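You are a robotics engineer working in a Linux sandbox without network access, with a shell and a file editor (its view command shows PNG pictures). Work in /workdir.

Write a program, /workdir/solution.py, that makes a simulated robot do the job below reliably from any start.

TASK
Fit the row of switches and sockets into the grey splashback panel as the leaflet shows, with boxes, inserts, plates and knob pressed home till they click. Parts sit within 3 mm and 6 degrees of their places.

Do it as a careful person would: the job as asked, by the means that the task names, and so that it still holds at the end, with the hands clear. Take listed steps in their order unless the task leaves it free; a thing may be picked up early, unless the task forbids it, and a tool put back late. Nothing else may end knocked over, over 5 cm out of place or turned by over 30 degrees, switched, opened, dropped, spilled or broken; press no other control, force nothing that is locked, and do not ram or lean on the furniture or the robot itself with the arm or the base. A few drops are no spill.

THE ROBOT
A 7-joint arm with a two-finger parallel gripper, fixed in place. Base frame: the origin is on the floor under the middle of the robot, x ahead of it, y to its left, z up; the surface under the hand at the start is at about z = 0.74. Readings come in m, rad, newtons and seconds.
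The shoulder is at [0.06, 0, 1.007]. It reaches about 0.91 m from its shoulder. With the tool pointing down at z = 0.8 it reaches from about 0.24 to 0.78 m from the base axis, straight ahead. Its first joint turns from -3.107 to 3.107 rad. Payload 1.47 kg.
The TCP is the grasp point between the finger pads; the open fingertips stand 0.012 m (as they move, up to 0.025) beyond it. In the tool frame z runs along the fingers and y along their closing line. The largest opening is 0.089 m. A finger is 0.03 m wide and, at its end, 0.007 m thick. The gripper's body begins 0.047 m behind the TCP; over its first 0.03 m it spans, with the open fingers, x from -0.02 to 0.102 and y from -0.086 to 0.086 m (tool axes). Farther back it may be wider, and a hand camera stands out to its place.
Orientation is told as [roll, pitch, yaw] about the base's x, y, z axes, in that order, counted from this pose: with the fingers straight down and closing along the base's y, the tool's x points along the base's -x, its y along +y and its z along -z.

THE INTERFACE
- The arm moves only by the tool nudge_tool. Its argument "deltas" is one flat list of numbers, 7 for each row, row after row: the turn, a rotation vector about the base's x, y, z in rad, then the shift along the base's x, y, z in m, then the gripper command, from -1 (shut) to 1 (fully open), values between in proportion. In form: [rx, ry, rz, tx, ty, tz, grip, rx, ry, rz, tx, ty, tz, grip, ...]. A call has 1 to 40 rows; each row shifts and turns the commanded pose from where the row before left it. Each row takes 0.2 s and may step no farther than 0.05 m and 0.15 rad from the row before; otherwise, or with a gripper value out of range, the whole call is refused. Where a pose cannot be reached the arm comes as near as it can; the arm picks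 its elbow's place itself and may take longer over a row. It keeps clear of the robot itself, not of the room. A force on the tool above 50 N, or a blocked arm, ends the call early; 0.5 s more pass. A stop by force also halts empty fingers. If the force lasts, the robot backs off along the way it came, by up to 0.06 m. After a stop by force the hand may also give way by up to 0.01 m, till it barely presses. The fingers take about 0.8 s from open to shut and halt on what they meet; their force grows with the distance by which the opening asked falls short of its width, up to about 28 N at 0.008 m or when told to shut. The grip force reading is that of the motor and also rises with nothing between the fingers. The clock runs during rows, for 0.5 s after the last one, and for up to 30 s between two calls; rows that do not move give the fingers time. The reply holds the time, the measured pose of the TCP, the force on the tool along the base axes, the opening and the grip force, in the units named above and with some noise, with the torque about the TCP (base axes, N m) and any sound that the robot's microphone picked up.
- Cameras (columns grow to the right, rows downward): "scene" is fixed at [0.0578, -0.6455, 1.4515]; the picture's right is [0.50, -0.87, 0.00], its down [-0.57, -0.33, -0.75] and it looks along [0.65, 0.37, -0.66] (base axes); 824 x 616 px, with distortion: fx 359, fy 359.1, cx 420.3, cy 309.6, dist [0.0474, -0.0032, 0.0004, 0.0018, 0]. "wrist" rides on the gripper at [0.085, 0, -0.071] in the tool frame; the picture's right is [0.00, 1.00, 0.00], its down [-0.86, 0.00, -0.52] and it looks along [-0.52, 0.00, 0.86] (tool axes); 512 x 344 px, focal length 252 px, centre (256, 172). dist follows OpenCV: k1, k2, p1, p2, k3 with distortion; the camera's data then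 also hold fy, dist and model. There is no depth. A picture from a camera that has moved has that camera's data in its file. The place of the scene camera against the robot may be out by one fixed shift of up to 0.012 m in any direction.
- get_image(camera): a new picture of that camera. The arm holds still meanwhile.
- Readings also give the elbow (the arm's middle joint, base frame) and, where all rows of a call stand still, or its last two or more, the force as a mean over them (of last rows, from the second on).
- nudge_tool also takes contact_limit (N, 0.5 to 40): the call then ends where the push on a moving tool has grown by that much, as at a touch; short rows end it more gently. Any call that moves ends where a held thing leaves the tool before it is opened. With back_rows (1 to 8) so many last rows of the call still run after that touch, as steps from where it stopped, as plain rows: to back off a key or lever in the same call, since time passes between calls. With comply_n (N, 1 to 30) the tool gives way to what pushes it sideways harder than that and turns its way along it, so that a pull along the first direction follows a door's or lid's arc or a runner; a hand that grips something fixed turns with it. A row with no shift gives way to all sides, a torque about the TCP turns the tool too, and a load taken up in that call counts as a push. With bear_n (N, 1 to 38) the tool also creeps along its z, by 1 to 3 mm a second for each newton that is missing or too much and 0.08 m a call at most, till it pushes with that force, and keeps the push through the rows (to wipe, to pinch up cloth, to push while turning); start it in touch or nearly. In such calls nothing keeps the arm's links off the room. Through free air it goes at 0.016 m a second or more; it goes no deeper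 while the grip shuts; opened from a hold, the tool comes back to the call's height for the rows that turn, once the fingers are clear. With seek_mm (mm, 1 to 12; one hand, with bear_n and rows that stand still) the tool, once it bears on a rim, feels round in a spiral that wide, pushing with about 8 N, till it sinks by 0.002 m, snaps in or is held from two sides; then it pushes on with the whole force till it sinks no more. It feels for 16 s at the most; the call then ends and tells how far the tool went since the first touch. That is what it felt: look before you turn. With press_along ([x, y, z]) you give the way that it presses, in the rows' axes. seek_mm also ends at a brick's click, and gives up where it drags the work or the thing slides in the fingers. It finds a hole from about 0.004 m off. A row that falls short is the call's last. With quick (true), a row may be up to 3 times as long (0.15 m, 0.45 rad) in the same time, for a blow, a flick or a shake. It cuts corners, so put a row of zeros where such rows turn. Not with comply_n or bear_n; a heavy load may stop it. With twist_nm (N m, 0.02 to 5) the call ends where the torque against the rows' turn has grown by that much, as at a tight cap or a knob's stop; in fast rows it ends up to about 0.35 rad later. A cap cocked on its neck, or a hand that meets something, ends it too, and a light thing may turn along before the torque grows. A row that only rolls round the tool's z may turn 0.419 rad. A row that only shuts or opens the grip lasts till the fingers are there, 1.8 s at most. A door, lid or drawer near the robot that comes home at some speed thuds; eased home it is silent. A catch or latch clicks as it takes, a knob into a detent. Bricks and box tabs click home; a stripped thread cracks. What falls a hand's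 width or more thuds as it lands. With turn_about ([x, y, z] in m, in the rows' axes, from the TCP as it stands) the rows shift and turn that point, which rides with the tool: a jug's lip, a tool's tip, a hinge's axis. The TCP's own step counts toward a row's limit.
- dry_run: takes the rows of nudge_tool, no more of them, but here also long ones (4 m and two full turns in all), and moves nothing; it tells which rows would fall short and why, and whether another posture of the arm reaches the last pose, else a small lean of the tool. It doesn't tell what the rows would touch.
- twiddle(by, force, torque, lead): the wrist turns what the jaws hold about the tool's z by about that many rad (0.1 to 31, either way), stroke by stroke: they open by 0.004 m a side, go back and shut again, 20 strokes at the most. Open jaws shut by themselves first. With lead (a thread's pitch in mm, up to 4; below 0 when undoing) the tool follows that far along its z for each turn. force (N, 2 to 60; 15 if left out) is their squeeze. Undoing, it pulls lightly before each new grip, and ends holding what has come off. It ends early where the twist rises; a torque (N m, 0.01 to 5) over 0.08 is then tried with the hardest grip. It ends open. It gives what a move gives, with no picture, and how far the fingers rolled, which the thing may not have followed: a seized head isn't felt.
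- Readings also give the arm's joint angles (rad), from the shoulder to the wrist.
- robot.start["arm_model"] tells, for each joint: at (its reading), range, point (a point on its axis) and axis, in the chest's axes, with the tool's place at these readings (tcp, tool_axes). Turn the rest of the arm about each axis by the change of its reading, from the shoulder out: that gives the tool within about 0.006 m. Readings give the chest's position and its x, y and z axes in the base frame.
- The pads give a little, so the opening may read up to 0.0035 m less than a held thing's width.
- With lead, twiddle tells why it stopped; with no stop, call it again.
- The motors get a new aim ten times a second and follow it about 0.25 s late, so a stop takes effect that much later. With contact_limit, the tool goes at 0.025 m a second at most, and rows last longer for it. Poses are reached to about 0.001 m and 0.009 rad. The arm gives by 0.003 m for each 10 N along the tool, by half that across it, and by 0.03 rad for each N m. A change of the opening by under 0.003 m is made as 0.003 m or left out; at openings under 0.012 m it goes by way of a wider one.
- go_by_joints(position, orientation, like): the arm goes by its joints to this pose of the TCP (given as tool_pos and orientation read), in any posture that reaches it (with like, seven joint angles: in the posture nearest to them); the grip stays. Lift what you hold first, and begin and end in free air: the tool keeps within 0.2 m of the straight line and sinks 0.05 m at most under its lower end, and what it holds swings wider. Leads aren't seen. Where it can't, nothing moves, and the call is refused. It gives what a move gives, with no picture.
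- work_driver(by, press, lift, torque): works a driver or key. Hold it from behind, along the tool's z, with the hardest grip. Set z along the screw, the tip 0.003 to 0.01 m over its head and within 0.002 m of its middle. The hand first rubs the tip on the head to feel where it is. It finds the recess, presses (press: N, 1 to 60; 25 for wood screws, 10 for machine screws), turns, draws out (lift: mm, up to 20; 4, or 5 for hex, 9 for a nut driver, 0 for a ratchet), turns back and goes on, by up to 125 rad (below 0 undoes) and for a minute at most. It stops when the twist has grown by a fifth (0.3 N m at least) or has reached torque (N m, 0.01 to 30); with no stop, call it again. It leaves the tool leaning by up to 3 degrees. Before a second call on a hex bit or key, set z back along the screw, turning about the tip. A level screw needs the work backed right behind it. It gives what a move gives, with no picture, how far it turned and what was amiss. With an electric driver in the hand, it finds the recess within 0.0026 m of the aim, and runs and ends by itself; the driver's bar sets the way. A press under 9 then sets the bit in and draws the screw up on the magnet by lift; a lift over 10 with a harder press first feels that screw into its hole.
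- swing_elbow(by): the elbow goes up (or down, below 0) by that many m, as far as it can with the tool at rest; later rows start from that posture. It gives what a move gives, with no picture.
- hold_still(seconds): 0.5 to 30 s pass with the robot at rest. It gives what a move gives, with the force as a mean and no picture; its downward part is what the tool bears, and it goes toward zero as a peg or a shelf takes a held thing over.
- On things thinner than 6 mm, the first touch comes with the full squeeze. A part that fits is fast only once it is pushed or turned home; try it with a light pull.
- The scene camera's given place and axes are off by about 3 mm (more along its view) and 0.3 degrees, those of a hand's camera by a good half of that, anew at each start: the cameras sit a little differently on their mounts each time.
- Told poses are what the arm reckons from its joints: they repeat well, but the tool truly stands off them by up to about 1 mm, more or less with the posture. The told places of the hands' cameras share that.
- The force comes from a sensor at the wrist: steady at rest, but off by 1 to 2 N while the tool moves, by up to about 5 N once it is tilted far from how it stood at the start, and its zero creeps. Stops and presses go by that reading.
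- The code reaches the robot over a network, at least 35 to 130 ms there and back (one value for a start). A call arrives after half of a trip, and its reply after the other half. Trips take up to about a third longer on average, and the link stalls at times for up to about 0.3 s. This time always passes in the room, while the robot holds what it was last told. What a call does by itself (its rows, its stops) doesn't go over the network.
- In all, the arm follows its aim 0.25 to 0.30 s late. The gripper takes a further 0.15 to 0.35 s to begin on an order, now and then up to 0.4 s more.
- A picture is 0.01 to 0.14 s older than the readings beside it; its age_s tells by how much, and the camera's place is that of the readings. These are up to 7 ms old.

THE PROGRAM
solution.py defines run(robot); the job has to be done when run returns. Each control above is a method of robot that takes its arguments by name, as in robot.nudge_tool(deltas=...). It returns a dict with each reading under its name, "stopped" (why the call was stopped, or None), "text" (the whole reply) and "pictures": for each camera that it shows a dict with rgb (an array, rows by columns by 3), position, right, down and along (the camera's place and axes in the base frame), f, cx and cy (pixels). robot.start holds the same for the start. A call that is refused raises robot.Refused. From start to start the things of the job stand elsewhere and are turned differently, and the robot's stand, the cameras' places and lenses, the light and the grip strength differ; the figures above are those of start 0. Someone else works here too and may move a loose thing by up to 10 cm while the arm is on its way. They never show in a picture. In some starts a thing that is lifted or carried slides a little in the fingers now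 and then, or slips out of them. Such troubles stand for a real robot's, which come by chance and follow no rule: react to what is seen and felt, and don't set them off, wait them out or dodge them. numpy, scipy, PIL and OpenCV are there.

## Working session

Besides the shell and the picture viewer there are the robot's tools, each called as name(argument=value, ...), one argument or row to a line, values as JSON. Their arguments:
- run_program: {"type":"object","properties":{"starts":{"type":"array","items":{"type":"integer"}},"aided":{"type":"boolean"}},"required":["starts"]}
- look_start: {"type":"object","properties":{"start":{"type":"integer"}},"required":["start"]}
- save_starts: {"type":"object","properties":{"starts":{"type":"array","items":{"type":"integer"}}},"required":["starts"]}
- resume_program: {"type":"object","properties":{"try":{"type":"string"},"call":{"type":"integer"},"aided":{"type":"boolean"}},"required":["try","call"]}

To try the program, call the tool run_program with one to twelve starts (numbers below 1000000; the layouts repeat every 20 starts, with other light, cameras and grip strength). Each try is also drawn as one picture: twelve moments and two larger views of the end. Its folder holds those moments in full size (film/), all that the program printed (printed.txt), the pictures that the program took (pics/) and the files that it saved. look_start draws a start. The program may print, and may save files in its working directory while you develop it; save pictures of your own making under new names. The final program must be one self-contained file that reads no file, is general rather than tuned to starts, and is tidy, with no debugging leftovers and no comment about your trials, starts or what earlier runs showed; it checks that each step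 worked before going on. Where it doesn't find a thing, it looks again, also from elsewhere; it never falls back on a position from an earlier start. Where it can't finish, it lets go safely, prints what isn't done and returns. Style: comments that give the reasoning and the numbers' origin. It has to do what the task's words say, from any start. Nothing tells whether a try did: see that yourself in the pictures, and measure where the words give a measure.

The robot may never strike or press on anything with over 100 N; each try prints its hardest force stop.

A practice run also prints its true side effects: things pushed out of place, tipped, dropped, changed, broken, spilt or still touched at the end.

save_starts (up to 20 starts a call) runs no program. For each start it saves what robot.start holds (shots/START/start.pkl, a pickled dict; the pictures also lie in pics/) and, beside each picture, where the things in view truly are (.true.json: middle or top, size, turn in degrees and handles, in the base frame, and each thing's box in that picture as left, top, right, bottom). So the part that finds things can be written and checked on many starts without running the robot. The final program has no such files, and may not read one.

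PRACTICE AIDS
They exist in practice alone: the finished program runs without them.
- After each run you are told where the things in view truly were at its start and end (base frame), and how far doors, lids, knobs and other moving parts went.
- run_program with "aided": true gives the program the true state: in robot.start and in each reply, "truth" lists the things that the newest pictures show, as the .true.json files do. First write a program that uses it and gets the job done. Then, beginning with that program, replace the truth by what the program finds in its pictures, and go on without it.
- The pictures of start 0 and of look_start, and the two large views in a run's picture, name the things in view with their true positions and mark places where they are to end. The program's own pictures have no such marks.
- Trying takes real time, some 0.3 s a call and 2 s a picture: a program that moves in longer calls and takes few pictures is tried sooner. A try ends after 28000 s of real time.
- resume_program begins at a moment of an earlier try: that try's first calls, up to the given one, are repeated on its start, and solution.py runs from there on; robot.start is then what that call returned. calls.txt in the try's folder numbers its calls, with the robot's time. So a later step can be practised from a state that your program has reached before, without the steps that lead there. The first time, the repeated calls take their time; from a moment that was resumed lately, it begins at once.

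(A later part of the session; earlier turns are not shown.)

```bash
cd /workdir && wc -l src/*.py && cat src/00_head.py src/10_arm.py src/20_parts.py
```

```text
   53 src/00_head.py
  204 src/10_arm.py
  205 src/20_parts.py
  290 src/30_vision.py
   59 src/35_measure.py
   92 src/37_stray.py
  190 src/40_bench.py
  301 src/50_handle.py
  186 src/55_cavity.py
  215 src/60_fit.py
 1795 total
"""Fit a row of four switches and sockets into the splashback panel, as its leaflet shows.

Everything is found with the hand camera.  The panel is fixed, so it is measured once, from
several sides, which also calibrates the camera's mount.  Each loose part is then looked at just
before it is gripped, measured again in the fingers above its place, lowered by feel, pressed
home and checked.  Lengths are in m, angles in rad, forces in N, all in the base frame unless
said otherwise.
"""
from collections import namedtuple
from functools import lru_cache
from itertools import product

import cv2
import numpy as np
from scipy.spatial import Delaunay
from scipy.spatial.transform import Rotation

UP = np.array([0.0, 0.0, 1.0])


def rot(vector):
    return Rotation.from_rotvec(vector).as_matrix()


def rot_z(angle):
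    c, s = np.cos(angle), np.sin(angle)
    return np.array([[c, -s, 0.0], [s, c, 0.0], [0.0, 0.0, 1.0]])


def turn_between(R_from, R_to):
    return Rotation.from_matrix(R_to @ R_from.T).as_rotvec()


def unit(angle):
    return np.array([np.cos(angle), np.sin(angle), 0.0])


def wrap(angle, period=2 * np.pi):
    return (angle + period / 2) % period - period / 2


def at_height(p, z):
    return np.array([p[0], p[1], z])


class Trouble(Exception):
    """A step did not come out as it should."""


class Missing(Trouble):
    """A part is not to be found, or cannot be got at."""


# ---------------------------------------------------------------------------------------------
# The arm.  Link lengths are those of robot.start["arm_model"].
# ---------------------------------------------------------------------------------------------
SHOULDER = np.array([0.06, 0.0, 1.007])
ARM_LENGTH = 0.649          # shoulder to wrist joint with the elbow straight
HAND_LENGTH = 0.247         # wrist joint to TCP along the tool's z ...
HAND_OFFSET = 0.076         # ... and across it
TWIST_LIMIT = 2.9           # the last joint ends at 3.05 either way
MAX_OPENING = 0.0889
CAMERA_AT = np.array([0.085, 0.0, -0.071])
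CAMERA_ALONG = np.array([-0.5176, 0.0, 0.8556])
ZERO_ORIENTATION = np.diag([-1.0, 1.0, -1.0])


def tool_axes(heading, lean=0.0, toward=None):
    """Fingers down with the camera on the `heading` side, their tips then swung by `lean`."""
    d = unit(heading if toward is None else toward)
    return rot(lean * np.cross(d, UP)) @ rot_z(heading) @ np.diag([1.0, -1.0, -1.0])


def azimuth(p):
    return np.arctan2(p[1] - SHOULDER[1], p[0] - SHOULDER[0])


def radius(p):
    return np.hypot(p[0] - SHOULDER[0], p[1] - SHOULDER[1])


def to_polar(p, R):
    """A pose as azimuth, radius, height, lean (2) and twist: what is safe to interpolate,
    since the arm then swings round its stand and never winds its last joint past the end."""
    az = azimuth(p)
    local = rot_z(-az) @ R
    axis = np.cross(-UP, local[:, 2])
    lean = axis / np.sinc(np.arccos(np.clip(-local[2, 2], -1, 1)) / np.pi)
    x = rot(-lean) @ local[:, 0]
    return np.array([az, radius(p), p[2], lean[0], lean[1], np.arctan2(x[1], x[0])])


def from_polar(c):
    p = at_height(SHOULDER + c[1] * unit(c[0]), c[2])
    return p, rot_z(c[0]) @ rot([c[3], c[4], 0.0]) @ tool_axes(c[5])


def reachable(p, R, spare=0.008):
    wrist = p - HAND_LENGTH * R[:, 2] - SHOULDER
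    along = wrist @ R[:, 2]
    across = np.linalg.norm(wrist - along * R[:, 2])
    return (np.hypot(along, across - HAND_OFFSET) < ARM_LENGTH - spare
            and min(radius(p), np.hypot(*wrist[:2])) > 0.24 and abs(to_polar(p, R)[5]) < TWIST_LIMIT)


def tip_length(opening):
    """How far the fingertips stand beyond the TCP.  They ride on 55 mm links, which gives the
    told 12 mm when open and 25 mm near shut."""
    return np.sqrt(0.055 ** 2 - (opening / 2 - 0.009) ** 2) - 0.030


@lru_cache(16)
def hand_points(opening):
    """Points on the outside of the fingers, the housing and the camera, in the tool's axes.
    A finger is 7 mm thick at its tip and, with its link, 0.45 mm thicker for each mm behind."""
    tip, points = tip_length(opening), []
    for side in (-1, 1):
        for x in np.linspace(-0.015, 0.015, 5):
            points.append((x, side * opening / 2, tip))
            points += [(x, side * (opening / 2 + 0.007 + 0.45 * back), tip - back)
                       for back in (0.0, 0.01, 0.02, 0.03, 0.04, 0.05, 0.065, 0.08)]
    for x, half, z in ((-0.027, 0.052, -0.047), (0.027, 0.052, -0.047), (-0.056, 0.04, -0.08),
                       (-0.056, 0.04, -0.12), (0.07, 0.022, -0.06), (0.102, 0.022, -0.062),
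                       (0.113, 0.022, -0.095), (0.06, 0.05, -0.16)):
        points += [(x, y, z) for y in np.linspace(-half, half, 5)]
    return np.array(points)


class Arm:
    """Moves to absolute poses.  The robot only takes steps, so the pose aimed at is kept here."""

    def __init__(self, robot):
        self.robot = robot
        self.grip = 1.0
        self.clicks = 0                 # catches heard to take, less those heard to let go
        self.read(robot.start)
        self.aim = self.p, self.R

    def read(self, reply):
        self.reply = reply
        self.p = np.array(reply["tool_pos"])
        self.R = Rotation.from_euler("xyz", reply["orientation"]).as_matrix() @ ZERO_ORIENTATION
        self.opening = reply["opening"]
        self.force = np.array(reply["contact_force"])
        heard = str(reply.get("heard"))
        self.clicks += heard.count("snap") + heard.count("click") - heard.count("pop")

    @property
    def tip_height(self):
        return self.p[2] + tip_length(self.opening) * self.R[2, 2]

    @property
    def heading(self):
        return np.arctan2(self.R[1, 0], self.R[0, 0])

    def send(self, rows, **options):
        """Runs rows of (turn, shift); tells whether all of them ran."""
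        for first in range(0, len(rows), 40):
            deltas = [float(x) for row in rows[first:first + 40] for x in (*row, self.grip)]
            self.read(self.robot.nudge_tool(deltas=deltas, **options))
            if self.reply["stopped"]:
                self.aim = self.p, self.R
                return False
        # Where the arm stands further from the aim than its load explains, the aim is wrong.
        give = 0.0015 + 0.0005 * np.linalg.norm(self.force)
        if (np.linalg.norm(self.p - self.aim[0]) > give
                or np.linalg.norm(turn_between(self.R, self.aim[1])) > 12 * give):
            self.aim = self.p, self.R
        return True

    def follow(self, poses, step=0.04, **options):
        rows = []
        for p, R in poses:
            shift, turn = p - self.aim[0], turn_between(self.aim[1], R)
            n = int(max(np.linalg.norm(shift) / step, np.linalg.norm(turn) / 0.14)) + 1
            rows += [np.r_[turn, shift] / n] * n
            self.aim = p, R
        return self.send(rows, **options)

    def line(self, p, R=None, **options):
        return self.follow([(p, self.aim[1] if R is None else R)], **options)

    def rise(self, by, **options):
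        return self.line(self.aim[0] + by * UP, **options)

    def feel_down(self, by, limit=4.0, step=0.003):
        """Goes down slowly; tells whether it got all the way without touching anything.  A stop
        comes about one step late, which adds 3 N for each mm of the step."""
        return self.rise(-by, step=step, contact_limit=limit)

    def settle(self, p, R):
        """Takes out what the arm is off by.  Its motors move in steps of about 0.5 mm."""
        for attempt in range(4):
            self.aim = self.p, self.R if attempt == 0 else R
            if not self.line(p, R, step=0.015) or np.linalg.norm((p - self.p)[:2]) < 0.0004:
                break

    def press(self, forces, done):
        """Pushes down with one force after the other until done(); gives the tips' height then.
        The arm gives up to 0.55 mm for each newton, and a quarter of that outward: so the push
        slants inward, and its aim is taken back at the end."""
        along = -UP - 0.23 * unit(azimuth(self.p))
        for force in forces:
            self.send([np.zeros(6)] * 4, bear_n=force, press_along=[float(x) for x in along])
            log('    bear', force, self.tip_height, self.force)
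            if done():
                break
        height = self.tip_height
        self.send([np.r_[0, 0, 0, -0.00055 * max(self.force[2], 0.0) * along] / 3] * 3)
        self.aim = self.p, self.R
        return height

    def bear(self, rows, force, along=-UP):
        """Runs rows while the tool keeps pushing with `force`; tells whether all of them ran."""
        done = self.send(rows, bear_n=float(force), press_along=[float(x) for x in along])
        self.aim = self.p, self.R
        return done

    def wait(self, seconds):
        """Lets the arm and the fingers come to rest, and goes on from where they then are."""
        self.send([np.zeros(6)] * int(seconds / 0.2))
        self.aim = self.p, self.R

    def rub(self, radius):
        """Drags what is under the fingertips round a circle.  Friction keeps the push sideways
        to about the 4 N that they bear with, which is too little to unseat anything."""
        path = [np.zeros(3)] * 3 + [radius * unit(a) for a in np.linspace(0, 2 * np.pi, 13)]
        self.send([np.r_[0, 0, 0, b - a] for a, b in zip(path, path[1:] + path[:1])], bear_n=4.0)
        self.aim = self.p, self.R

    def ask_opening(self, opening):
        """Sets the opening for the rows to come; tells whether that is a change."""
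        before, self.grip = self.grip, float(np.clip(2 * opening / MAX_OPENING - 1, -1, 1))
        return self.grip != before

    def set_opening(self, opening):
        if self.ask_opening(opening):
            self.send([np.zeros(6)])

    @property
    def wound(self):
        """Whether a hand that leant far has left the wrist flipped or the elbow out sideways."""
        joints = self.reply["joint angles"]
        return joints[5] < 0 or max(abs(joints[2]), abs(joints[4])) > 1.5

    def unwind(self):
        """Goes up and takes the plain posture: elbow up, camera outward, last joint mid range."""
        az, height = azimuth(self.p), TABLE + 0.32
        self.rise(max(height - self.p[2], 0.0))
        orientation = Rotation.from_matrix(tool_axes(az) @ ZERO_ORIENTATION).as_euler("xyz")
        self.read(self.robot.go_by_joints(
            position=[float(x) for x in at_height(SHOULDER + 0.45 * unit(az), height)],
            orientation=[float(x) for x in orientation],
            like=[float(az), 0.0, 0.0, 1.9, 0.0, 1.3, 0.0]))
        self.aim = self.p, self.R


# ---------------------------------------------------------------------------------------------
# The parts.  Sizes are those of the kit (standard 71 mm pitch, 68 mm holes, 55 mm plates).
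# A part's origin is the middle of its underside; fitted, its x runs along the row to the right.
# ---------------------------------------------------------------------------------------------
TABLE = 0.74
PANEL_HEIGHT = 0.057        # a 12 mm board on 45 mm battens
SLOTS = 0.071 * np.array([-1.5, -0.5, 0.5, 1.5])

# Mixes of R, G, B that are higher on a thing than round it.
WHITE, DARK = (0.0, 0.3, 0.7), (-0.3, -0.4, -0.3)
RED, GREEN, BLUE = (1.0, -1.0, 0.0), (-1.0, 1.0, 0.0), (-1.0, 0.0, 1.0)
METAL, BRASS = (-0.7, 0.0, 1.0), (1.0, 0.0, -1.0)


def flat_distance(q, half):
    """From points to a circle or rectangle round the origin; below zero inside it."""
    if np.isscalar(half):
        return np.hypot(q[..., 0], q[..., 1]) - half
    x, y = np.abs(q[..., 0]) - half[0], np.abs(q[..., 1]) - half[1]
    return np.hypot(np.maximum(x, 0), np.maximum(y, 0)) + np.minimum(np.maximum(x, y), 0)


def ground_grid(centre, span, cell, z):
    ticks = cell * np.arange(-int(span / cell), int(span / cell) + 1)
    return np.stack(np.meshgrid(centre[0] + ticks, centre[1] + ticks, [z]), -1)[:, :, 0]


class Outline:
    """The upright wall of a solid (or of a hole in it), as points with outward normals."""

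    def __init__(self, half, foot, top, mix, hole=False, x=0.0, slope=0.0, spacing=0.004):
        self.half, self.top, self.mix, self.hole = half, top, mix, hole
        self.middle = np.array([x, 0.0, 0.0])
        if np.isscalar(half):
            angles = np.linspace(0, 2 * np.pi, max(int(2 * np.pi * half / spacing), 32), False)
            normals = np.c_[np.cos(angles), np.sin(angles)]
            points = half * normals
        else:
            points, normals = [], []
            for n in np.array([[1, 0], [0, 1], [-1, 0], [0, -1]]):
                t = n[::-1]
                length = abs(t @ half) - 0.003          # corners are blurred: keep off them
                for s in np.linspace(-length, length, int(2 * length / spacing) + 1):
                    points.append(n * half + s * t)
                    normals.append(n)
        self.feet = np.c_[points, np.full(len(points), foot)] + self.middle
        self.tops = np.c_[self.feet[:, :2], top + slope * self.feet[:, 1]]
        self.normals = np.c_[np.array(normals) * (-1 if hole else 1), np.zeros(len(points))]

    def distance(self, q):
        return flat_distance(q - self.middle, self.half) * (-1 if self.hole else 1)


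class Face:
    """The marks on a part's top, which tell what it is and which way round it lies: spots of
    (x, y, radius or half sides) in which `mix` is high, within `half` of the middle."""

    def __init__(self, half, z, mix, spots):
        grid = ground_grid((0, 0), 0.028, 0.0015, z).reshape(-1, 3)
        self.points, self.mix = grid[flat_distance(grid, half) < 0], mix
        gap = np.min([flat_distance(self.points - [x, y, 0], size) for x, y, size in spots], 0)
        self.pattern = np.clip(0.5 - gap / 0.004, 0, 1)     # soft, as the pictures are


# How a part is fitted.  It is gripped over `width` with the fingertips `tips` above its
# underside, which they must leave free for what it goes into.  That underside may land on the rim
# of its place at height `rim` above the bench, is past that at `caught`, is let go at `release`
# and ends up at `seat`.  It is pressed home, fingers `spread` apart, on a face `pad` above it.
Fit = namedtuple("Fit", "width tips rim caught release seat spread pad")


class Kind:
    """What is known of a kind of part.  `half` is its radius or its half sides, `colour` the
    class of its top, `ways` how many of its four quarter turns fit its place."""

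    def __init__(self, name, half, height, colour, outlines, face=None, ways=4, fit=None, of=None):
        self.name, self.half, self.height, self.fit = name, half, height, fit
        self.face_up, self.face_down = of or self, of is not None
        self.colour, self.outlines, self.face, self.ways = colour, outlines, face, ways
        self.tiers = [(half, height)]       # the upright prisms that it fills
        self.round = np.isscalar(half)
        self.repeats = np.pi / 2 if self.round or half[0] == half[1] else np.pi


def insert_kind(colour, mix, top, marks=None):
    face = marks and Face((0.018, 0.018), 0.036, *marks)
    kind = Kind(colour + " insert", (0.035, 0.035), 0.036 if marks else 0.052, colour,
                [Outline((0.0207, 0.0207), 0.0265, top, mix),
                 Outline((0.0349, 0.0349), 0.0246, 0.026, METAL)], face, 2 if marks else 4,
                Fit(0.0415, 0.028, 0.059, 0.053, 0.0365, 0.035, 0.0 if marks else 0.015, 0.0362))
    kind.tiers = [(kind.half, 0.027), ((0.021, 0.021), 0.036), (0.004, kind.height)]
    return kind


def plate_kind(name, top, face, ways, slope=0.0, rim=0.0713, spread=0.0):
    return Kind(name + " plate", (0.0275, 0.0275), top + 0.0275 * slope, "white",
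                [Outline((0.0274, 0.0274), 0.0005, top, WHITE, slope=slope)], face, ways,
                Fit(0.055, 0.0065, rim, 0.0699, 0.0653, 0.064, spread, top))


def pair(x, radius):
    return [(-x, 0.0, radius), (x, 0.0, radius)]


PANEL = Kind("panel", (0.18, 0.07), PANEL_HEIGHT, "slate",
             [Outline((0.18, 0.07), 0.045, PANEL_HEIGHT, BLUE, spacing=0.008)]
             + [Outline(0.0337, 0.045, PANEL_HEIGHT, BLUE, hole=True, x=x, spacing=0.006)
                for x in SLOTS])
BOX = Kind("box", 0.035, 0.037, "orange", [Outline(0.035, 0.036, 0.037, RED)],
           fit=Fit(0.0695, 0.022, 0.057, 0.025, 0.023, 0.0217, 0.0, 0.0035))
# Held by its rim a box swings at a touch, and let fall askew it can slip right through its hole.
# So it is fitted from inside: fingertips on its floor, knuckles spread against its mouth.  These
# are the openings with which the fingers go in, at which they halt, and that is asked of them.
BOX_ENTRY, BOX_HOLD, BOX_SPREAD = 0.024, 0.0325, 0.04
INSERTS = [insert_kind("red", RED, 0.036, (WHITE, [(0.0, 0.0, (0.0135, 0.0063))])),
           insert_kind("blue", BLUE, 0.036),
           insert_kind("black", DARK, 0.035, (BRASS, pair(0.0095, 0.004))),
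           insert_kind("green", GREEN, 0.035, (WHITE, pair(0.012, 0.005)))]
FRAME = Kind("cover frame", (0.1475, 0.041), 0.012, "white",
             [Outline((0.1477, 0.0412), 0.001, 0.012, WHITE, spacing=0.008)]
             + [Outline((0.028, 0.028), 0.004, 0.012, WHITE, hole=True, x=x, spacing=0.008)
                for x in SLOTS], ways=2,
             fit=Fit(0.015, 0.0075, 0.072, 0.068, 0.0655, 0.057, 0.0, 0.012))
PLATES = [plate_kind("rocker", 0.0138, Face((0.024, 0.024), 0.0135, RED,
                                            [(0.0, -0.02, (0.006, 0.0015))]), 1, slope=0.045),
          plate_kind("dimmer", 0.0125, Face((0.023, 0.023), 0.0125, DARK, [(0.0, 0.0, 0.004)]), 4,
                     rim=0.08, spread=0.015),
          plate_kind("socket", 0.0153, Face(0.014, 0.0085, DARK, pair(0.0095, 0.0025)), 2),
          plate_kind("aerial", 0.0153, Face((0.023, 0.023), 0.0153, DARK, pair(0.012, 0.0063)), 2)]
KNOB = Kind("knob", 0.016, 0.015, "white", [Outline(0.0158, 0.0005, 0.014, WHITE)],
            fit=Fit(0.0315, 0.003, 0.087, 0.084, 0.0783, 0.077, 0.0, 0.0148))
# From close by the knob's wall mirrors the bench, and only its top disc has clear edges.
CLOSE_UP = {KNOB: Kind("knob", 0.016, 0.015, "white", [Outline(0.0145, 0.0145, 0.015, WHITE)])}


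def face_down(kind, width, outlines, colour="white", face=None):
    """How a part looks and is gripped after a fall has turned it over."""
    return Kind("upturned " + kind.name, kind.half, outlines[0].top, colour, outlines, face,
                fit=kind.fit._replace(width=width, tips=0.003), of=kind)


# An insert then shows its dark body and is gripped by its metal plate; a plate shows its hollow.
HOLLOW = [spot for side in (-0.018, 0.018)
          for spot in ((side, 0.0, (0.003, 0.021)), (0.0, side, (0.021, 0.003)))]
FACE_DOWN = {
    **{kind: face_down(kind, 0.07, [Outline(0.0265, 0.0115, 0.036, DARK),
                                    Outline((0.0349, 0.0349), 0.01, 0.0114, METAL)], "black")
       for kind in INSERTS},
    **{kind: face_down(kind, 0.055, [Outline((0.0274, 0.0274), 0.0005, top, WHITE)],
                       face=Face((0.026, 0.026), top, DARK, HOLLOW))
       for kind in PLATES for top in [kind.outlines[0].top]},
    FRAME: face_down(FRAME, 0.015, [FRAME.outlines[0]] + [
        Outline((0.028, 0.028), 0.0, 0.003, WHITE, hole=True, x=x, spacing=0.008) for x in SLOTS]),
    KNOB: face_down(KNOB, 0.0315, KNOB.outlines,
                    face=Face(0.011, 0.015, DARK, [(0.0, 0.0, 0.003)]))}
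# The leaflet is an A3 sheet on a stand.  All that lies behind it counts as part of it.
LEAFLET = Kind("leaflet", (0.22, 0.16), 0.005, "white", [])
LEAFLET_SLOPE = np.radians(60)


class Thing:
    """A part of some kind at some pose."""

    def __init__(self, kind, p, R):
        self.kind, self.p, self.R = kind, np.array(p, float), R
        self.visible = 0.0      # the share of its outline that the last picture showed,
        self.match = 0.0        # the share of that which lay on an edge,
        self.likeness = 0.0     # and how like this kind its top looked

    @property
    def score(self):
        return self.match * min(self.likeness / 0.7, 1.0) * (0.8 + 0.2 * self.visible)

    @property
    def yaw(self):
        return np.arctan2(self.R[1, 0], self.R[0, 0])

    def world(self, points):
        return self.p + np.asarray(points) @ self.R.T

    def local(self, points):
        return (np.asarray(points) - self.p) @ self.R

    def moved(self, p, R):
        """Where it is when the frame that its pose is told in stands at p, R."""
        return Thing(self.kind, p + R @ self.p, R @ self.R)

    def seen_from(self, p, R):
        return Thing(self.kind, (self.p - p) @ R, R.T @ self.R)

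    def corners(self, z=0.0):
        half = np.ones(2) * self.kind.half
        count = 2 + int(half[0] / 0.02)
        return self.world([(x, y, z) for x in np.linspace(-half[0], half[0], count)
                           for y in (-half[1], 0.0, half[1])])

    def distance(self, points):
        """From points to this thing and all under it; below zero inside."""
        q, distances = self.local(points), []
        for half, height in self.kind.tiers:
            flat, above = flat_distance(q, half), q[..., 2] - height
            distances.append(np.where(above > 0, np.hypot(np.maximum(flat, 0), above), flat))
        return np.min(distances, 0)
```

```bash
cd /workdir && cat src/30_vision.py
```

```text
# ---------------------------------------------------------------------------------------------
# Seeing.  Colour only proposes places; a part counts as found where its outline fits the edges.
# ---------------------------------------------------------------------------------------------
BENCH_TINT = np.array([1.13, 1.0, 0.84])    # the bench's colour where the white parts are neutral


def sample(image, uv):
    flat = np.asarray(uv, np.float32).reshape(-1, 2)
    pad = np.zeros((512 - len(flat) % 512, 2), np.float32)  # remap wants a modest 2-D map
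    out = cv2.remap(image, np.vstack([flat, pad]).reshape(-1, 512, 2), None, cv2.INTER_LINEAR,
                    borderMode=cv2.BORDER_CONSTANT)
    return out.reshape(-1, *image.shape[2:])[:len(flat)].reshape(np.shape(uv)[:-1] + image.shape[2:])


def bench_colour(rgb):
    """The median of the brownish pixels."""
    pixels = cv2.GaussianBlur(rgb.astype(np.float32), (0, 0), 1.5)[::3, ::3].reshape(-1, 3) + 1
    warmth = pixels[:, 0] / pixels[:, 2]
    brown = (warmth > 1.17) & (warmth < 1.8) & (pixels[:, 1] > 30) & (pixels[:, 1] > pixels[:, 2])
    return np.median(pixels[brown] if brown.sum() > 200 else pixels, axis=0)


def white_balance(pictures):
    """The gains that give the bench in these pictures its true tint."""
    colours = np.array([bench_colour(picture["rgb"]) for picture in pictures])
    return BENCH_TINT / np.median(colours / colours[:, 1:2], axis=0)


def screened(points, eye, screen):
    """Which of the points a thing hides from an eye above it."""
    rise = (screen.p[2] + screen.kind.height - points[..., 2]) / (eye[2] - points[..., 2])
    return (rise > 0) & np.any([screen.distance(points + (share * rise)[..., None] * (eye - points))
                                < 0.001 for share in (0.33, 0.66, 0.98)], axis=0)


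class View:
    """A picture of the hand camera, with the camera's pose and the fingers masked out."""

    def __init__(self, picture, tool, opening, gains, mount):
        self.picture = picture
        self.f = picture["f"]
        self.centre = np.array([picture["cx"], picture["cy"]]) - 0.5    # counted to pixel middles
        self.set_mount(mount)
        rgb = picture["rgb"].astype(np.float32) * np.float32(gains)
        self.rgb = cv2.GaussianBlur(rgb / np.float32(bench_colour(rgb)[1]), (0, 0), 0.7)
        self.level = cv2.GaussianBlur(self.rgb.mean(2), (0, 0), 3) + 0.15
        self.channels = cv2.split(cv2.GaussianBlur(self.rgb, (0, 0), 1.0) + 0.03)
        self.mixes = {}
        self.tool, self.opening, self.between_fingers = tool, opening, False
        self.clear = np.zeros(rgb.shape[:2], np.float32)
        self.clear[3:-3, 3:-3] = 1.0
        half, tip = opening / 2, tip_length(opening)
        pad = [(half, tip), (half + 0.007, tip), (half, tip - 0.04), (half + 0.015, tip - 0.04)]
        link = [(half - 0.002, tip - 0.038), (half + 0.015, tip - 0.038), (half + 0.04, -0.055),
                (max(half - 0.02, 0), -0.055)]
        for side in (-1, 1):
            for profile in (pad, link):
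                corners = np.array([(x, side * y, z) for y, z in profile for x in (-0.015, 0.015)])
                self.clear *= 1 - self.patch(tool[0] + corners @ tool[1].T)
        self.clear = cv2.erode(self.clear, np.ones((7, 7), np.uint8))

    def show_between_fingers(self):
        """For a held part: the camera looks between the pads, so they hide nothing there."""
        self.between_fingers = True

    def set_mount(self, mount):
        """Corrects the told pose by a shift and a turn in the camera's own axes."""
        axes = np.array([self.picture[k] for k in ("right", "down", "along")]).T
        self.at = self.picture["position"] + axes @ mount[:3]
        self.axes = axes @ rot(mount[3:])

    def project(self, points):
        q = (points - self.at) @ self.axes
        return self.centre + self.f * q[..., :2] / np.maximum(q[..., 2:], 1e-3)

    def patch(self, points):
        """1 on the pixels that a convex body with these corners covers."""
        hull = cv2.convexHull(np.round(self.project(points)).astype(np.int32))
        return cv2.fillConvexPoly(np.zeros_like(self.clear), hull, 1.0)

    def slopes(self, points):
        """Pixels moved per metre of each point's shift: an array (..., 2, 3)."""
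        q = (points - self.at) @ self.axes
        depth = np.maximum(q[..., 2], 1e-3)[..., None, None]
        return self.f / depth * (self.axes.T[:2] - q[..., :2, None] / depth * self.axes.T[2])

    def sees(self, points, screens=()):
        seen = sample(self.clear, self.project(points)) > 0.9
        if self.between_fingers:
            q = (points - self.tool[0]) @ self.tool[1]
            seen |= (np.abs(q[..., 1]) < self.opening / 2 + 0.002) & (np.abs(q[..., 0]) < 0.03)
        for screen in screens:
            seen &= ~screened(points, self.at, screen)
        return seen

    def mix(self, weights):
        """A colour mix and its gradient, the latter relative to the brightness thereabouts."""
        if weights not in self.mixes:
            image = self.rgb @ np.float32(weights)
            soft = cv2.GaussianBlur(image, (0, 0), 0.9)
            gradient = np.dstack([cv2.Sobel(soft, -1, 1, 0), cv2.Sobel(soft, -1, 0, 1)])
            self.mixes[weights] = image, gradient / (8 * self.level[..., None])
        return self.mixes[weights]

    def colour_class(self, name):
        """1 where a pixel has that colour.  The bounds lie about midway between the classes."""
        r, g, b = self.channels
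        neutral = (b > 0.84 * r) & (b < 1.2 * r)
        found = {"orange": (r > 1.9 * g) & (b < 0.72 * g + 0.03),
                 "red": (r > 1.6 * g) & (b > 0.75 * g),
                 "blue": (b > 1.8 * r) & (b > 1.3 * g),
                 "green": (g > 1.35 * r) & (g > 1.15 * b),
                 "black": neutral & (g < 0.85),
                 "white": neutral & (g > 0.9),
                 "grey": neutral,
                 "slate": (b > 1.03 * r) & (b < 1.7 * r)}[name]
        return found * self.clear

    def rim(self, thing, outline):
        """The outline as seen from here.  A wall that faces the camera shows its foot and, if it
        looks wide enough, its top; any other only its top.  Gives these points, their numbers
        on the outline and their outward normals in the picture."""
        tops, feet = thing.world(outline.tops), thing.world(outline.feet)
        normals = outline.normals @ thing.R.T
        sight = self.at - tops
        facing = np.sum(normals * sight, 1)
        slopes = self.slopes(tops)
        along = np.einsum("nij,nj->ni", slopes, np.cross(thing.R[:, 2], normals))
        across = along[:, ::-1] * [1, -1] / np.linalg.norm(along, axis=1)[:, None]
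        across *= np.sign(np.einsum("ni,nij,nj->n", across, slopes, normals))[:, None]
        width = np.einsum("ni,nij,nj->n", across, slopes, feet - tops)
        show_top, show_foot = (facing < 0) | (width > 3), facing > 0
        if outline.hole and np.isscalar(outline.half):      # at its sides the near rim hides it
            show_foot = facing > 0.5 * np.linalg.norm(sight[:, :2], axis=1)
        numbers = np.r_[np.flatnonzero(show_top), np.flatnonzero(show_foot)]
        return np.vstack([tops[show_top], feet[show_foot]]), numbers, across[numbers]

    def edges(self, thing, reach, screens=()):
        """For each visible outline point: the point, the pixels it moves outward per metre, the
        way to the nearest strong edge (within about `reach` pixels), that edge's strength and
        the point's number."""
        found = [(np.zeros((0, 3)), np.zeros((0, 3)), np.zeros(0), np.zeros(0), np.zeros(0))]
        steps = np.arange(-reach - 1.5, reach + 1.6, 0.5)
        for i, outline in enumerate(thing.kind.outlines):
            points, numbers, across = self.rim(thing, outline)
            keep = self.sees(points, screens)
            if not keep.any():
                continue
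            points, across = points[keep], across[keep]
            uv = self.project(points)
            grid = uv[:, None] + steps[None, :, None] * across[:, None]
            side = across[:, None, ::-1] * [1, -1]
            profile = sum(sample(self.mix(outline.mix)[0], grid + s * side) for s in (-1, 0, 1)) / 3
            drop = (profile[:, :-2] - profile[:, 2:]) / sample(self.level, uv)[:, None]
            inner = drop[:, 1:-1]
            peaks = (inner >= drop[:, :-2]) & (inner >= drop[:, 2:])
            k = np.argmax(inner * peaks * np.exp(-0.5 * (steps[2:-2] / reach) ** 2), axis=1)
            rows = np.arange(len(k))
            before, best, after = (drop[rows, k + j] for j in range(3))
            shift = 0.5 * (before - after) / np.minimum(before - 2 * best + after, -1e-6)
            found.append((points, np.einsum("ni,nij->nj", across, self.slopes(points)),
                          steps[2:-2][k] + 0.5 * np.clip(shift, -1, 1), best * peaks[rows, k],
                          1000 * i + numbers[keep]))
        return [np.concatenate(column) for column in zip(*found)]

    def fit(self, thing, freedom=None, screens=(), reaches=(4, 3, 2, 1.5, 1.5), others=()):
        """Moves the thing onto the edges of this view and any `others`.  `freedom` is how far it
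        may plausibly be off along and about its own axes; by default it lies flat at its height."""
        if freedom is None:
            freedom = (0.01, 0.01, 0, 0, 0, 0 if thing.kind.round else 0.2)
        freedom, moved = np.array(freedom), np.zeros(6)
        for reach in reaches:
            found = [view.edges(thing, reach, screens) for view in (self, *others)]
            points, slopes, gaps, strengths, _ = map(np.concatenate, zip(*found))
            numbers = np.concatenate([edges[4] + i / len(found) for i, edges in enumerate(found)])
            A = np.c_[slopes @ thing.R, np.cross(points - thing.p, slopes) @ thing.R] * freedom
            step = robust_step(A, gaps, strengths, reach, moved)
            moved += step
            thing.p = thing.p + thing.R @ (freedom * step)[:3]
            thing.R = thing.R @ rot((freedom * step)[3:])
        good = (np.abs(gaps - A @ step) < 0.9) & (strengths > 0.025)
        thing.visible = len(set(numbers)) / sum(len(o.tops) * len(found) for o in thing.kind.outlines)
        thing.match = (len(set(numbers[good])) / max(len(set(numbers)), 1)
                       * min(thing.visible / 0.6, 1))
        return thing

    def likeness(self, thing, screens=()):
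        """How well the thing's top shows its marks (a correlation), or else its plain colour."""
        face, top = thing.kind.face, thing.kind.outlines[0]
        if thing.kind is KNOB and self.likeness(Thing(FACE_DOWN[KNOB], thing.p, thing.R)) > 0.65:
            return 0.0          # that is the hole in its underside
        if face is None:
            inside = (top.tops - top.middle) * [0.8, 0.8, 1]
            if np.max(top.half) > 0.1:
                inside = top.tops - 0.006 * top.normals
            points = thing.world(inside)
            points = points[self.sees(points, screens)]
            shown = sample(self.colour_class(thing.kind.colour), self.project(points))
            return shown.mean() if len(points) > 4 else 0.0
        points = thing.world(face.points)
        seen = self.sees(points, screens)
        if face.pattern[seen].sum() < 0.7 * face.pattern.sum():
            return 0.0
        uv = self.project(points[seen])
        both = np.c_[sample(self.mix(face.mix)[0], uv) / sample(self.level, uv).mean(),
                     face.pattern[seen]]
        shading = np.c_[face.points[seen, :2], np.ones(len(uv))]
        shown, pattern = (both - shading @ np.linalg.lstsq(shading, both, rcond=None)[0]).T
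        return shown @ pattern / np.sqrt((shown @ shown + len(uv) * 0.01 ** 2) * (pattern @ pattern))

    def place_near(self, kind, p, yaws, span, screens=()):
        """The best pose of a flat-lying part within `span` of p, by the gradient on its outline."""
        cell = max(1.3 * np.linalg.norm(p - self.at) / self.f, 0.001)
        shifts = ground_grid((0, 0), span, cell, 0.0).reshape(-1, 3)
        best, best_score = None, -np.inf
        for yaw in yaws:
            thing, score = Thing(kind, p, rot_z(yaw)), 0.0
            for outline in kind.outlines:
                points, _, across = self.rim(thing, outline)
                uv = self.project(points + shifts[:, None])
                gradient = sample(self.mix(outline.mix)[1], uv)
                drop = -np.sum(gradient * across, -1)
                vote = drop * np.abs(drop) / (np.sum(gradient ** 2, -1) + 0.03 ** 2)
                score = score + (vote * sample(self.clear, uv)) @ self.sees(points, screens)
            if score.max() > best_score:
                best, best_score = Thing(kind, p + shifts[score.argmax()], thing.R), score.max()
        return best

    def proposals(self, kind, centre, span, z, yaws):
        """Poses round `centre` where a patch of the kind's colour and shape lies, best first."""
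        shape = kind.outlines[0]
        cell = np.clip(np.max(shape.half) / 8, 0.002, 0.005)
        ground = ground_grid(centre, span, cell, z)
        uv = self.project(ground + shape.top * UP)
        patch, seen = sample(self.colour_class(kind.colour), uv), sample(self.clear, uv)
        around = ground_grid((0, 0), np.linalg.norm(shape.half) + 0.025, cell, 0.0)
        scores = []
        for yaw in yaws:
            gap = np.max([o.distance(around @ rot_z(yaw)) for o in kind.outlines
                          if o is shape or o.hole], axis=0)
            inside, outside = np.float32(gap < 0), np.float32((gap > 0.007) & (gap < 0.018))
            scores.append(cv2.filter2D(patch, -1, inside)
                          / np.maximum(cv2.filter2D(seen, -1, inside), 0.7 * inside.sum())
                          - 0.7 * cv2.filter2D(patch, -1, outside / outside.sum()))
        score = cv2.GaussianBlur(np.max(scores, 0), (0, 0), 1)
        peaks = (score > 0.3) & (score >= cv2.dilate(score, np.ones((11, 11), np.uint8)))
        best = np.argsort(-score[peaks])[:16]
        return zip(ground[peaks][best], yaws[np.argmax(scores, 0)[peaks][best]])

    def identify(self, rough, kinds, screens=()):
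        """Which of these kinds, and which way round, a fitted outline is."""
        options = [Thing(kind, rough.p, rough.R @ rot_z(quarter * np.pi / 2)) for kind in kinds
                   for quarter in range(4 // kind.ways if kind.face else 1)]
        thing = self.fit(max(options, key=lambda t: self.likeness(t, screens)), screens=screens)
        thing.likeness = self.likeness(thing, screens)
        return thing

    def find(self, kinds, centre, span, z, screens=()):
        """The parts of these kinds, which share an outline, that lie flat at height z round
        `centre`, best first."""
        shape = kinds[-1]
        step = 0.01 / np.max(shape.half)
        yaws = np.zeros(1) if shape.round else np.arange(0, shape.repeats, step)
        tries = [0.0] if shape.round else step * np.linspace(-1, 1, 9)
        things = []
        for p, yaw in self.proposals(shape, centre, span, z, yaws):
            rough = self.fit(self.place_near(shape, p, yaw + tries, 0.012, screens), screens=screens)
            if rough.match < 0.3:
                continue
            thing = self.identify(rough, kinds, screens)
            if thing.match > 0.4 and thing.likeness > 0.3:
                things.append(thing)
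        things.sort(key=lambda t: -t.match)
        return [t for i, t in enumerate(things) if all(u.distance(t.p) > 0 for u in things[:i])]


def edge_weights(gaps, strengths, reach):
    """One over the variance (0.4 pixels each) for clear edges, less for faint and stray ones."""
    return np.clip(strengths / 0.05, 0, 1) ** 2 / 0.4 ** 2 / (1 + (gaps / (0.35 * reach)) ** 2) ** 2


def robust_step(A, gaps, strengths, reach, so_far):
    """Reweighted least squares, for unknowns scaled to a spread of one about their start."""
    step = np.zeros(len(so_far))
    for _ in range(4):
        weighted = A.T * edge_weights(gaps - A @ step, strengths, reach)
        step = np.linalg.solve(weighted @ A + np.eye(len(step)), weighted @ gaps - so_far)
    return step
```

```bash
cd /workdir && cat src/35_measure.py src/37_stray.py
```

```text
def find_panel(view):
    """The panel, with its x to the right as seen from the robot, or None."""
    for panel in view.find([PANEL], view.at, 0.45, TABLE):
        if panel.match > 0.55:
            if panel.local(SHOULDER)[1] > 0:
                panel.R = rot_z(np.pi) @ panel.R
            return panel
    return None


def find_leaflet(view, panel):
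    """The leaflet behind the panel, or None.  It is where the picture is white just inside the
    sheet's foot and sides, and not just outside them."""
    white = cv2.GaussianBlur(view.colour_class("white"), (0, 0), 2)
    edge = np.array([(x, 0.0, 0.0) for x in np.linspace(-0.19, 0.19, 20)]
                    + [(x, y, 0.0) for x in (-0.21, 0.21) for y in np.linspace(0.02, 0.12, 5)])
    inward = np.where(edge[:, 1:2] == 0, [0.0, 0.008, 0.0], edge * [-0.06, 0.0, 0.0])
    feet = panel.world([(x, y, 0.0) for x in np.arange(-0.25, 0.25, 0.01)
                        for y in np.arange(0.11, 0.34, 0.004)])
    best, best_score = None, 0.4
    for yaw in panel.yaw + np.arange(-0.3, 0.31, 0.025):
        R = rot_z(yaw) @ rot([LEAFLET_SLOPE, 0.0, 0.0])
        inside, outside = (sample(white, view.project(feet[:, None] + (edge + way * inward) @ R.T))
                           for way in (1, -1))
        score = (inside * (1 - outside)).mean(1)
        if score.max() > best_score:
            best, best_score = Thing(LEAFLET, feet[score.argmax()] + 0.15 * R[:, 1], R), score.max()
    return best


def calibrate(views, panel):
    """Fits the panel's place and the camera's mount to several views at once; gives the mount.
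    The spreads are the told ones: 2 mm and 3 mrad for the mount, a little more for each pose.
    The last two unknowns take up the widening of the board's and the holes' edges by blur."""
    spread = np.r_[0.01, 0.01, 0.05, [0.002] * 3, [0.003] * 3,
                   np.tile([0.0003] * 3 + [0.0007] * 3, len(views)), 0.3, 0.5]
    total = np.zeros(len(spread))
    for reach in (4, 3, 2, 1.5, 1.5):
        rows, gaps, strengths = [], [], []
        for i, view in enumerate(views):
            own = slice(9 + 6 * i, 15 + 6 * i)
            view.set_mount(total[3:9] + total[own])
            points, slopes, gap, strength, _ = view.edges(panel, reach)
            in_hole = np.abs(panel.local(points)[:, :2] / PANEL.half).max(1) < 0.9
            A = np.zeros((len(gap), len(spread)))
            A[:, :3] = np.c_[slopes[:, :2], np.cross(points - panel.p, slopes)[:, 2]]
            A[:, 3:9] = A[:, own] = -np.c_[slopes @ view.axes,
                                           np.cross(points - view.at, slopes) @ view.axes]
            A[:, -2:] = np.c_[~in_hole, in_hole]
            rows.append(A * spread)
            gaps.append(gap - A[:, -2:] @ total[-2:])
            strengths.append(np.minimum(strength, 0.028))   # neighbouring points share errors
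        step = spread * robust_step(np.vstack(rows), np.concatenate(gaps),
                                    np.concatenate(strengths), reach, total / spread)
        total += step
        panel.p, panel.R = panel.p + at_height(step, 0.0), rot_z(step[2]) @ panel.R
    return total[3:9]




def leaders(points, scores, count, crowd):
    """The numbers of the best points, but of those within 30 mm of each other only a `crowd`."""
    chosen = []
    for i in np.argsort(-scores)[:8 * count]:
        if (len(chosen) < count
                and np.sum(np.linalg.norm((points[chosen] - points[i])[:, :2], axis=1) < 0.03) < crowd):
            chosen.append(i)
    return chosen


def rough_poses(views, kind, centre, known):
    """Poses at any slant, within 0.2 m of `centre`, in which a part's colours end at its outlines
    in all views; best first.  Many random poses each climb toward that, first on blurred
    pictures and then on ever sharper ones."""
    rng, top = np.random.default_rng(0), kind.outlines[0].top * UP
    points = np.vstack([o.tops[::2] for o in kind.outlines]) - top
    normals = np.vstack([o.normals[::2] for o in kind.outlines])
    metal = np.concatenate([np.full(len(o.tops[::2]), o.mix is METAL) for o in kind.outlines])
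    underside = Thing(kind, -top, np.eye(3)).corners() * [0.7, 0.7, 1.0]
    images = [np.dstack([view.colour_class(kind.colour), view.colour_class("grey")])
              for view in views]

    def blurred(width):
        return [cv2.GaussianBlur(image, (0, 0), width) for image in images]

    def placed(p, R, points):
        return p[:, None] + np.einsum("nij,kj->nki", R, points)

    def free(p):        # of the panel, and of known things that could be taken for this one
        return np.min([o.distance(p) for o in known
                       if o.kind.colour in (kind.colour, PANEL.colour)], 0) > 0.007

    def scores(p, R, maps, margin):
        total = 0.0
        for view, image in zip(views, maps):
            inside, outside = (sample(image, view.project(placed(p, R, points + way * normals)))
                               for way in (-margin, margin))
            ends = inside * (1 - outside)
            total = total + np.where(metal, ends[..., 1], ends[..., 0]).mean(1)
        above_bench = placed(p, R, underside)[..., 2].min(1) > TABLE - 0.004
        return total * (free(p) & above_bench & (R[:, 2, 2] > 0.1))

    # The middle of its top is where its colour stands out in all views.
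    p = at_height(centre, TABLE) + rng.uniform([-0.2, -0.2, 0.005], [0.2, 0.2, 0.11], (150000, 3))
    p = p[free(p)]
    stands_out = np.min([sample(near[..., 0] - far[..., 0], view.project(p))
                         for view, near, far in zip(views, blurred(4), blurred(25))], 0)
    p = np.repeat(p[leaders(p, stands_out, 600, 100)], 8, 0)
    R = rot(rng.normal(0, [0.5, 0.5, 0], p.shape)) @ rot(rng.uniform(-np.pi, np.pi, (len(p), 1)) * UP)
    levers = [0.03, np.max(kind.half), np.max(kind.half)]
    for margin, count, rounds in ((0.009, 600, 10), (0.006, 250, 24), (0.004, 80, 60),
                                  (0.0025, 32, 60)):
        maps = blurred(400 * margin)
        score = scores(p, R, maps, margin)
        keep = leaders(p, score, count, count // 4)
        p, R, score = p[keep], R[keep], score[keep]
        for _ in range(rounds):
            size = margin * rng.uniform(0.1, 0.7, (len(p), 1))
            q = p + size * rng.normal(size=p.shape)
            turned = R @ rot(size * rng.normal(size=p.shape) / levers)
            new = scores(q, turned, maps, margin)
            better = new > score
            p[better], R[better], score[better] = q[better], turned[better], new[better]
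    return [Thing(kind, p[i] - R[i] @ top, R[i]) for i in leaders(p, score, 12, 4)]


def best_fit(views, guesses, screens):
    """Fits parts that may lie at any slant to the views; gives the best, or None if it is poor."""

    def likeness(thing, kind):
        return max(view.likeness(Thing(kind, thing.p, thing.R @ rot_z(quarter * np.pi / 2)), screens)
                   for view in views for quarter in range(4 // kind.ways if kind.face else 1))

    for thing in guesses:
        for freedom in (0.004, 0.002):
            views[0].fit(thing, [freedom] * 3 + [30 * freedom] * 3, screens, others=views[1:])
        thing.likeness = likeness(thing, thing.kind)
        if thing.kind.face_up in PLATES and any(likeness(thing, other) > thing.likeness
                                                for other in PLATES):
            thing.likeness = 0.0
    for k in {t.kind for t in guesses}: b = max([t for t in guesses if t.kind is k], key=lambda t: t.score); log('   fine', k.name, 'm%.2f l%.2f' % (b.match, b.likeness), b.p * 1e3, 'tilt %.0f' % np.degrees(np.arccos(b.R[2, 2])))
    best = max(guesses, key=lambda thing: thing.score)
    return best if best.score > 0.35 else None


def either_side_up(thing):
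    """Guesses for a part whose top has been found, but which may be the other way up."""
    top = thing.world(thing.kind.outlines[0].top * UP)
    return [Thing(kind, top - kind.outlines[0].top * thing.R[:, 2], thing.R)
            for kind in (thing.kind.face_up, FACE_DOWN.get(thing.kind.face_up)) if kind]
```

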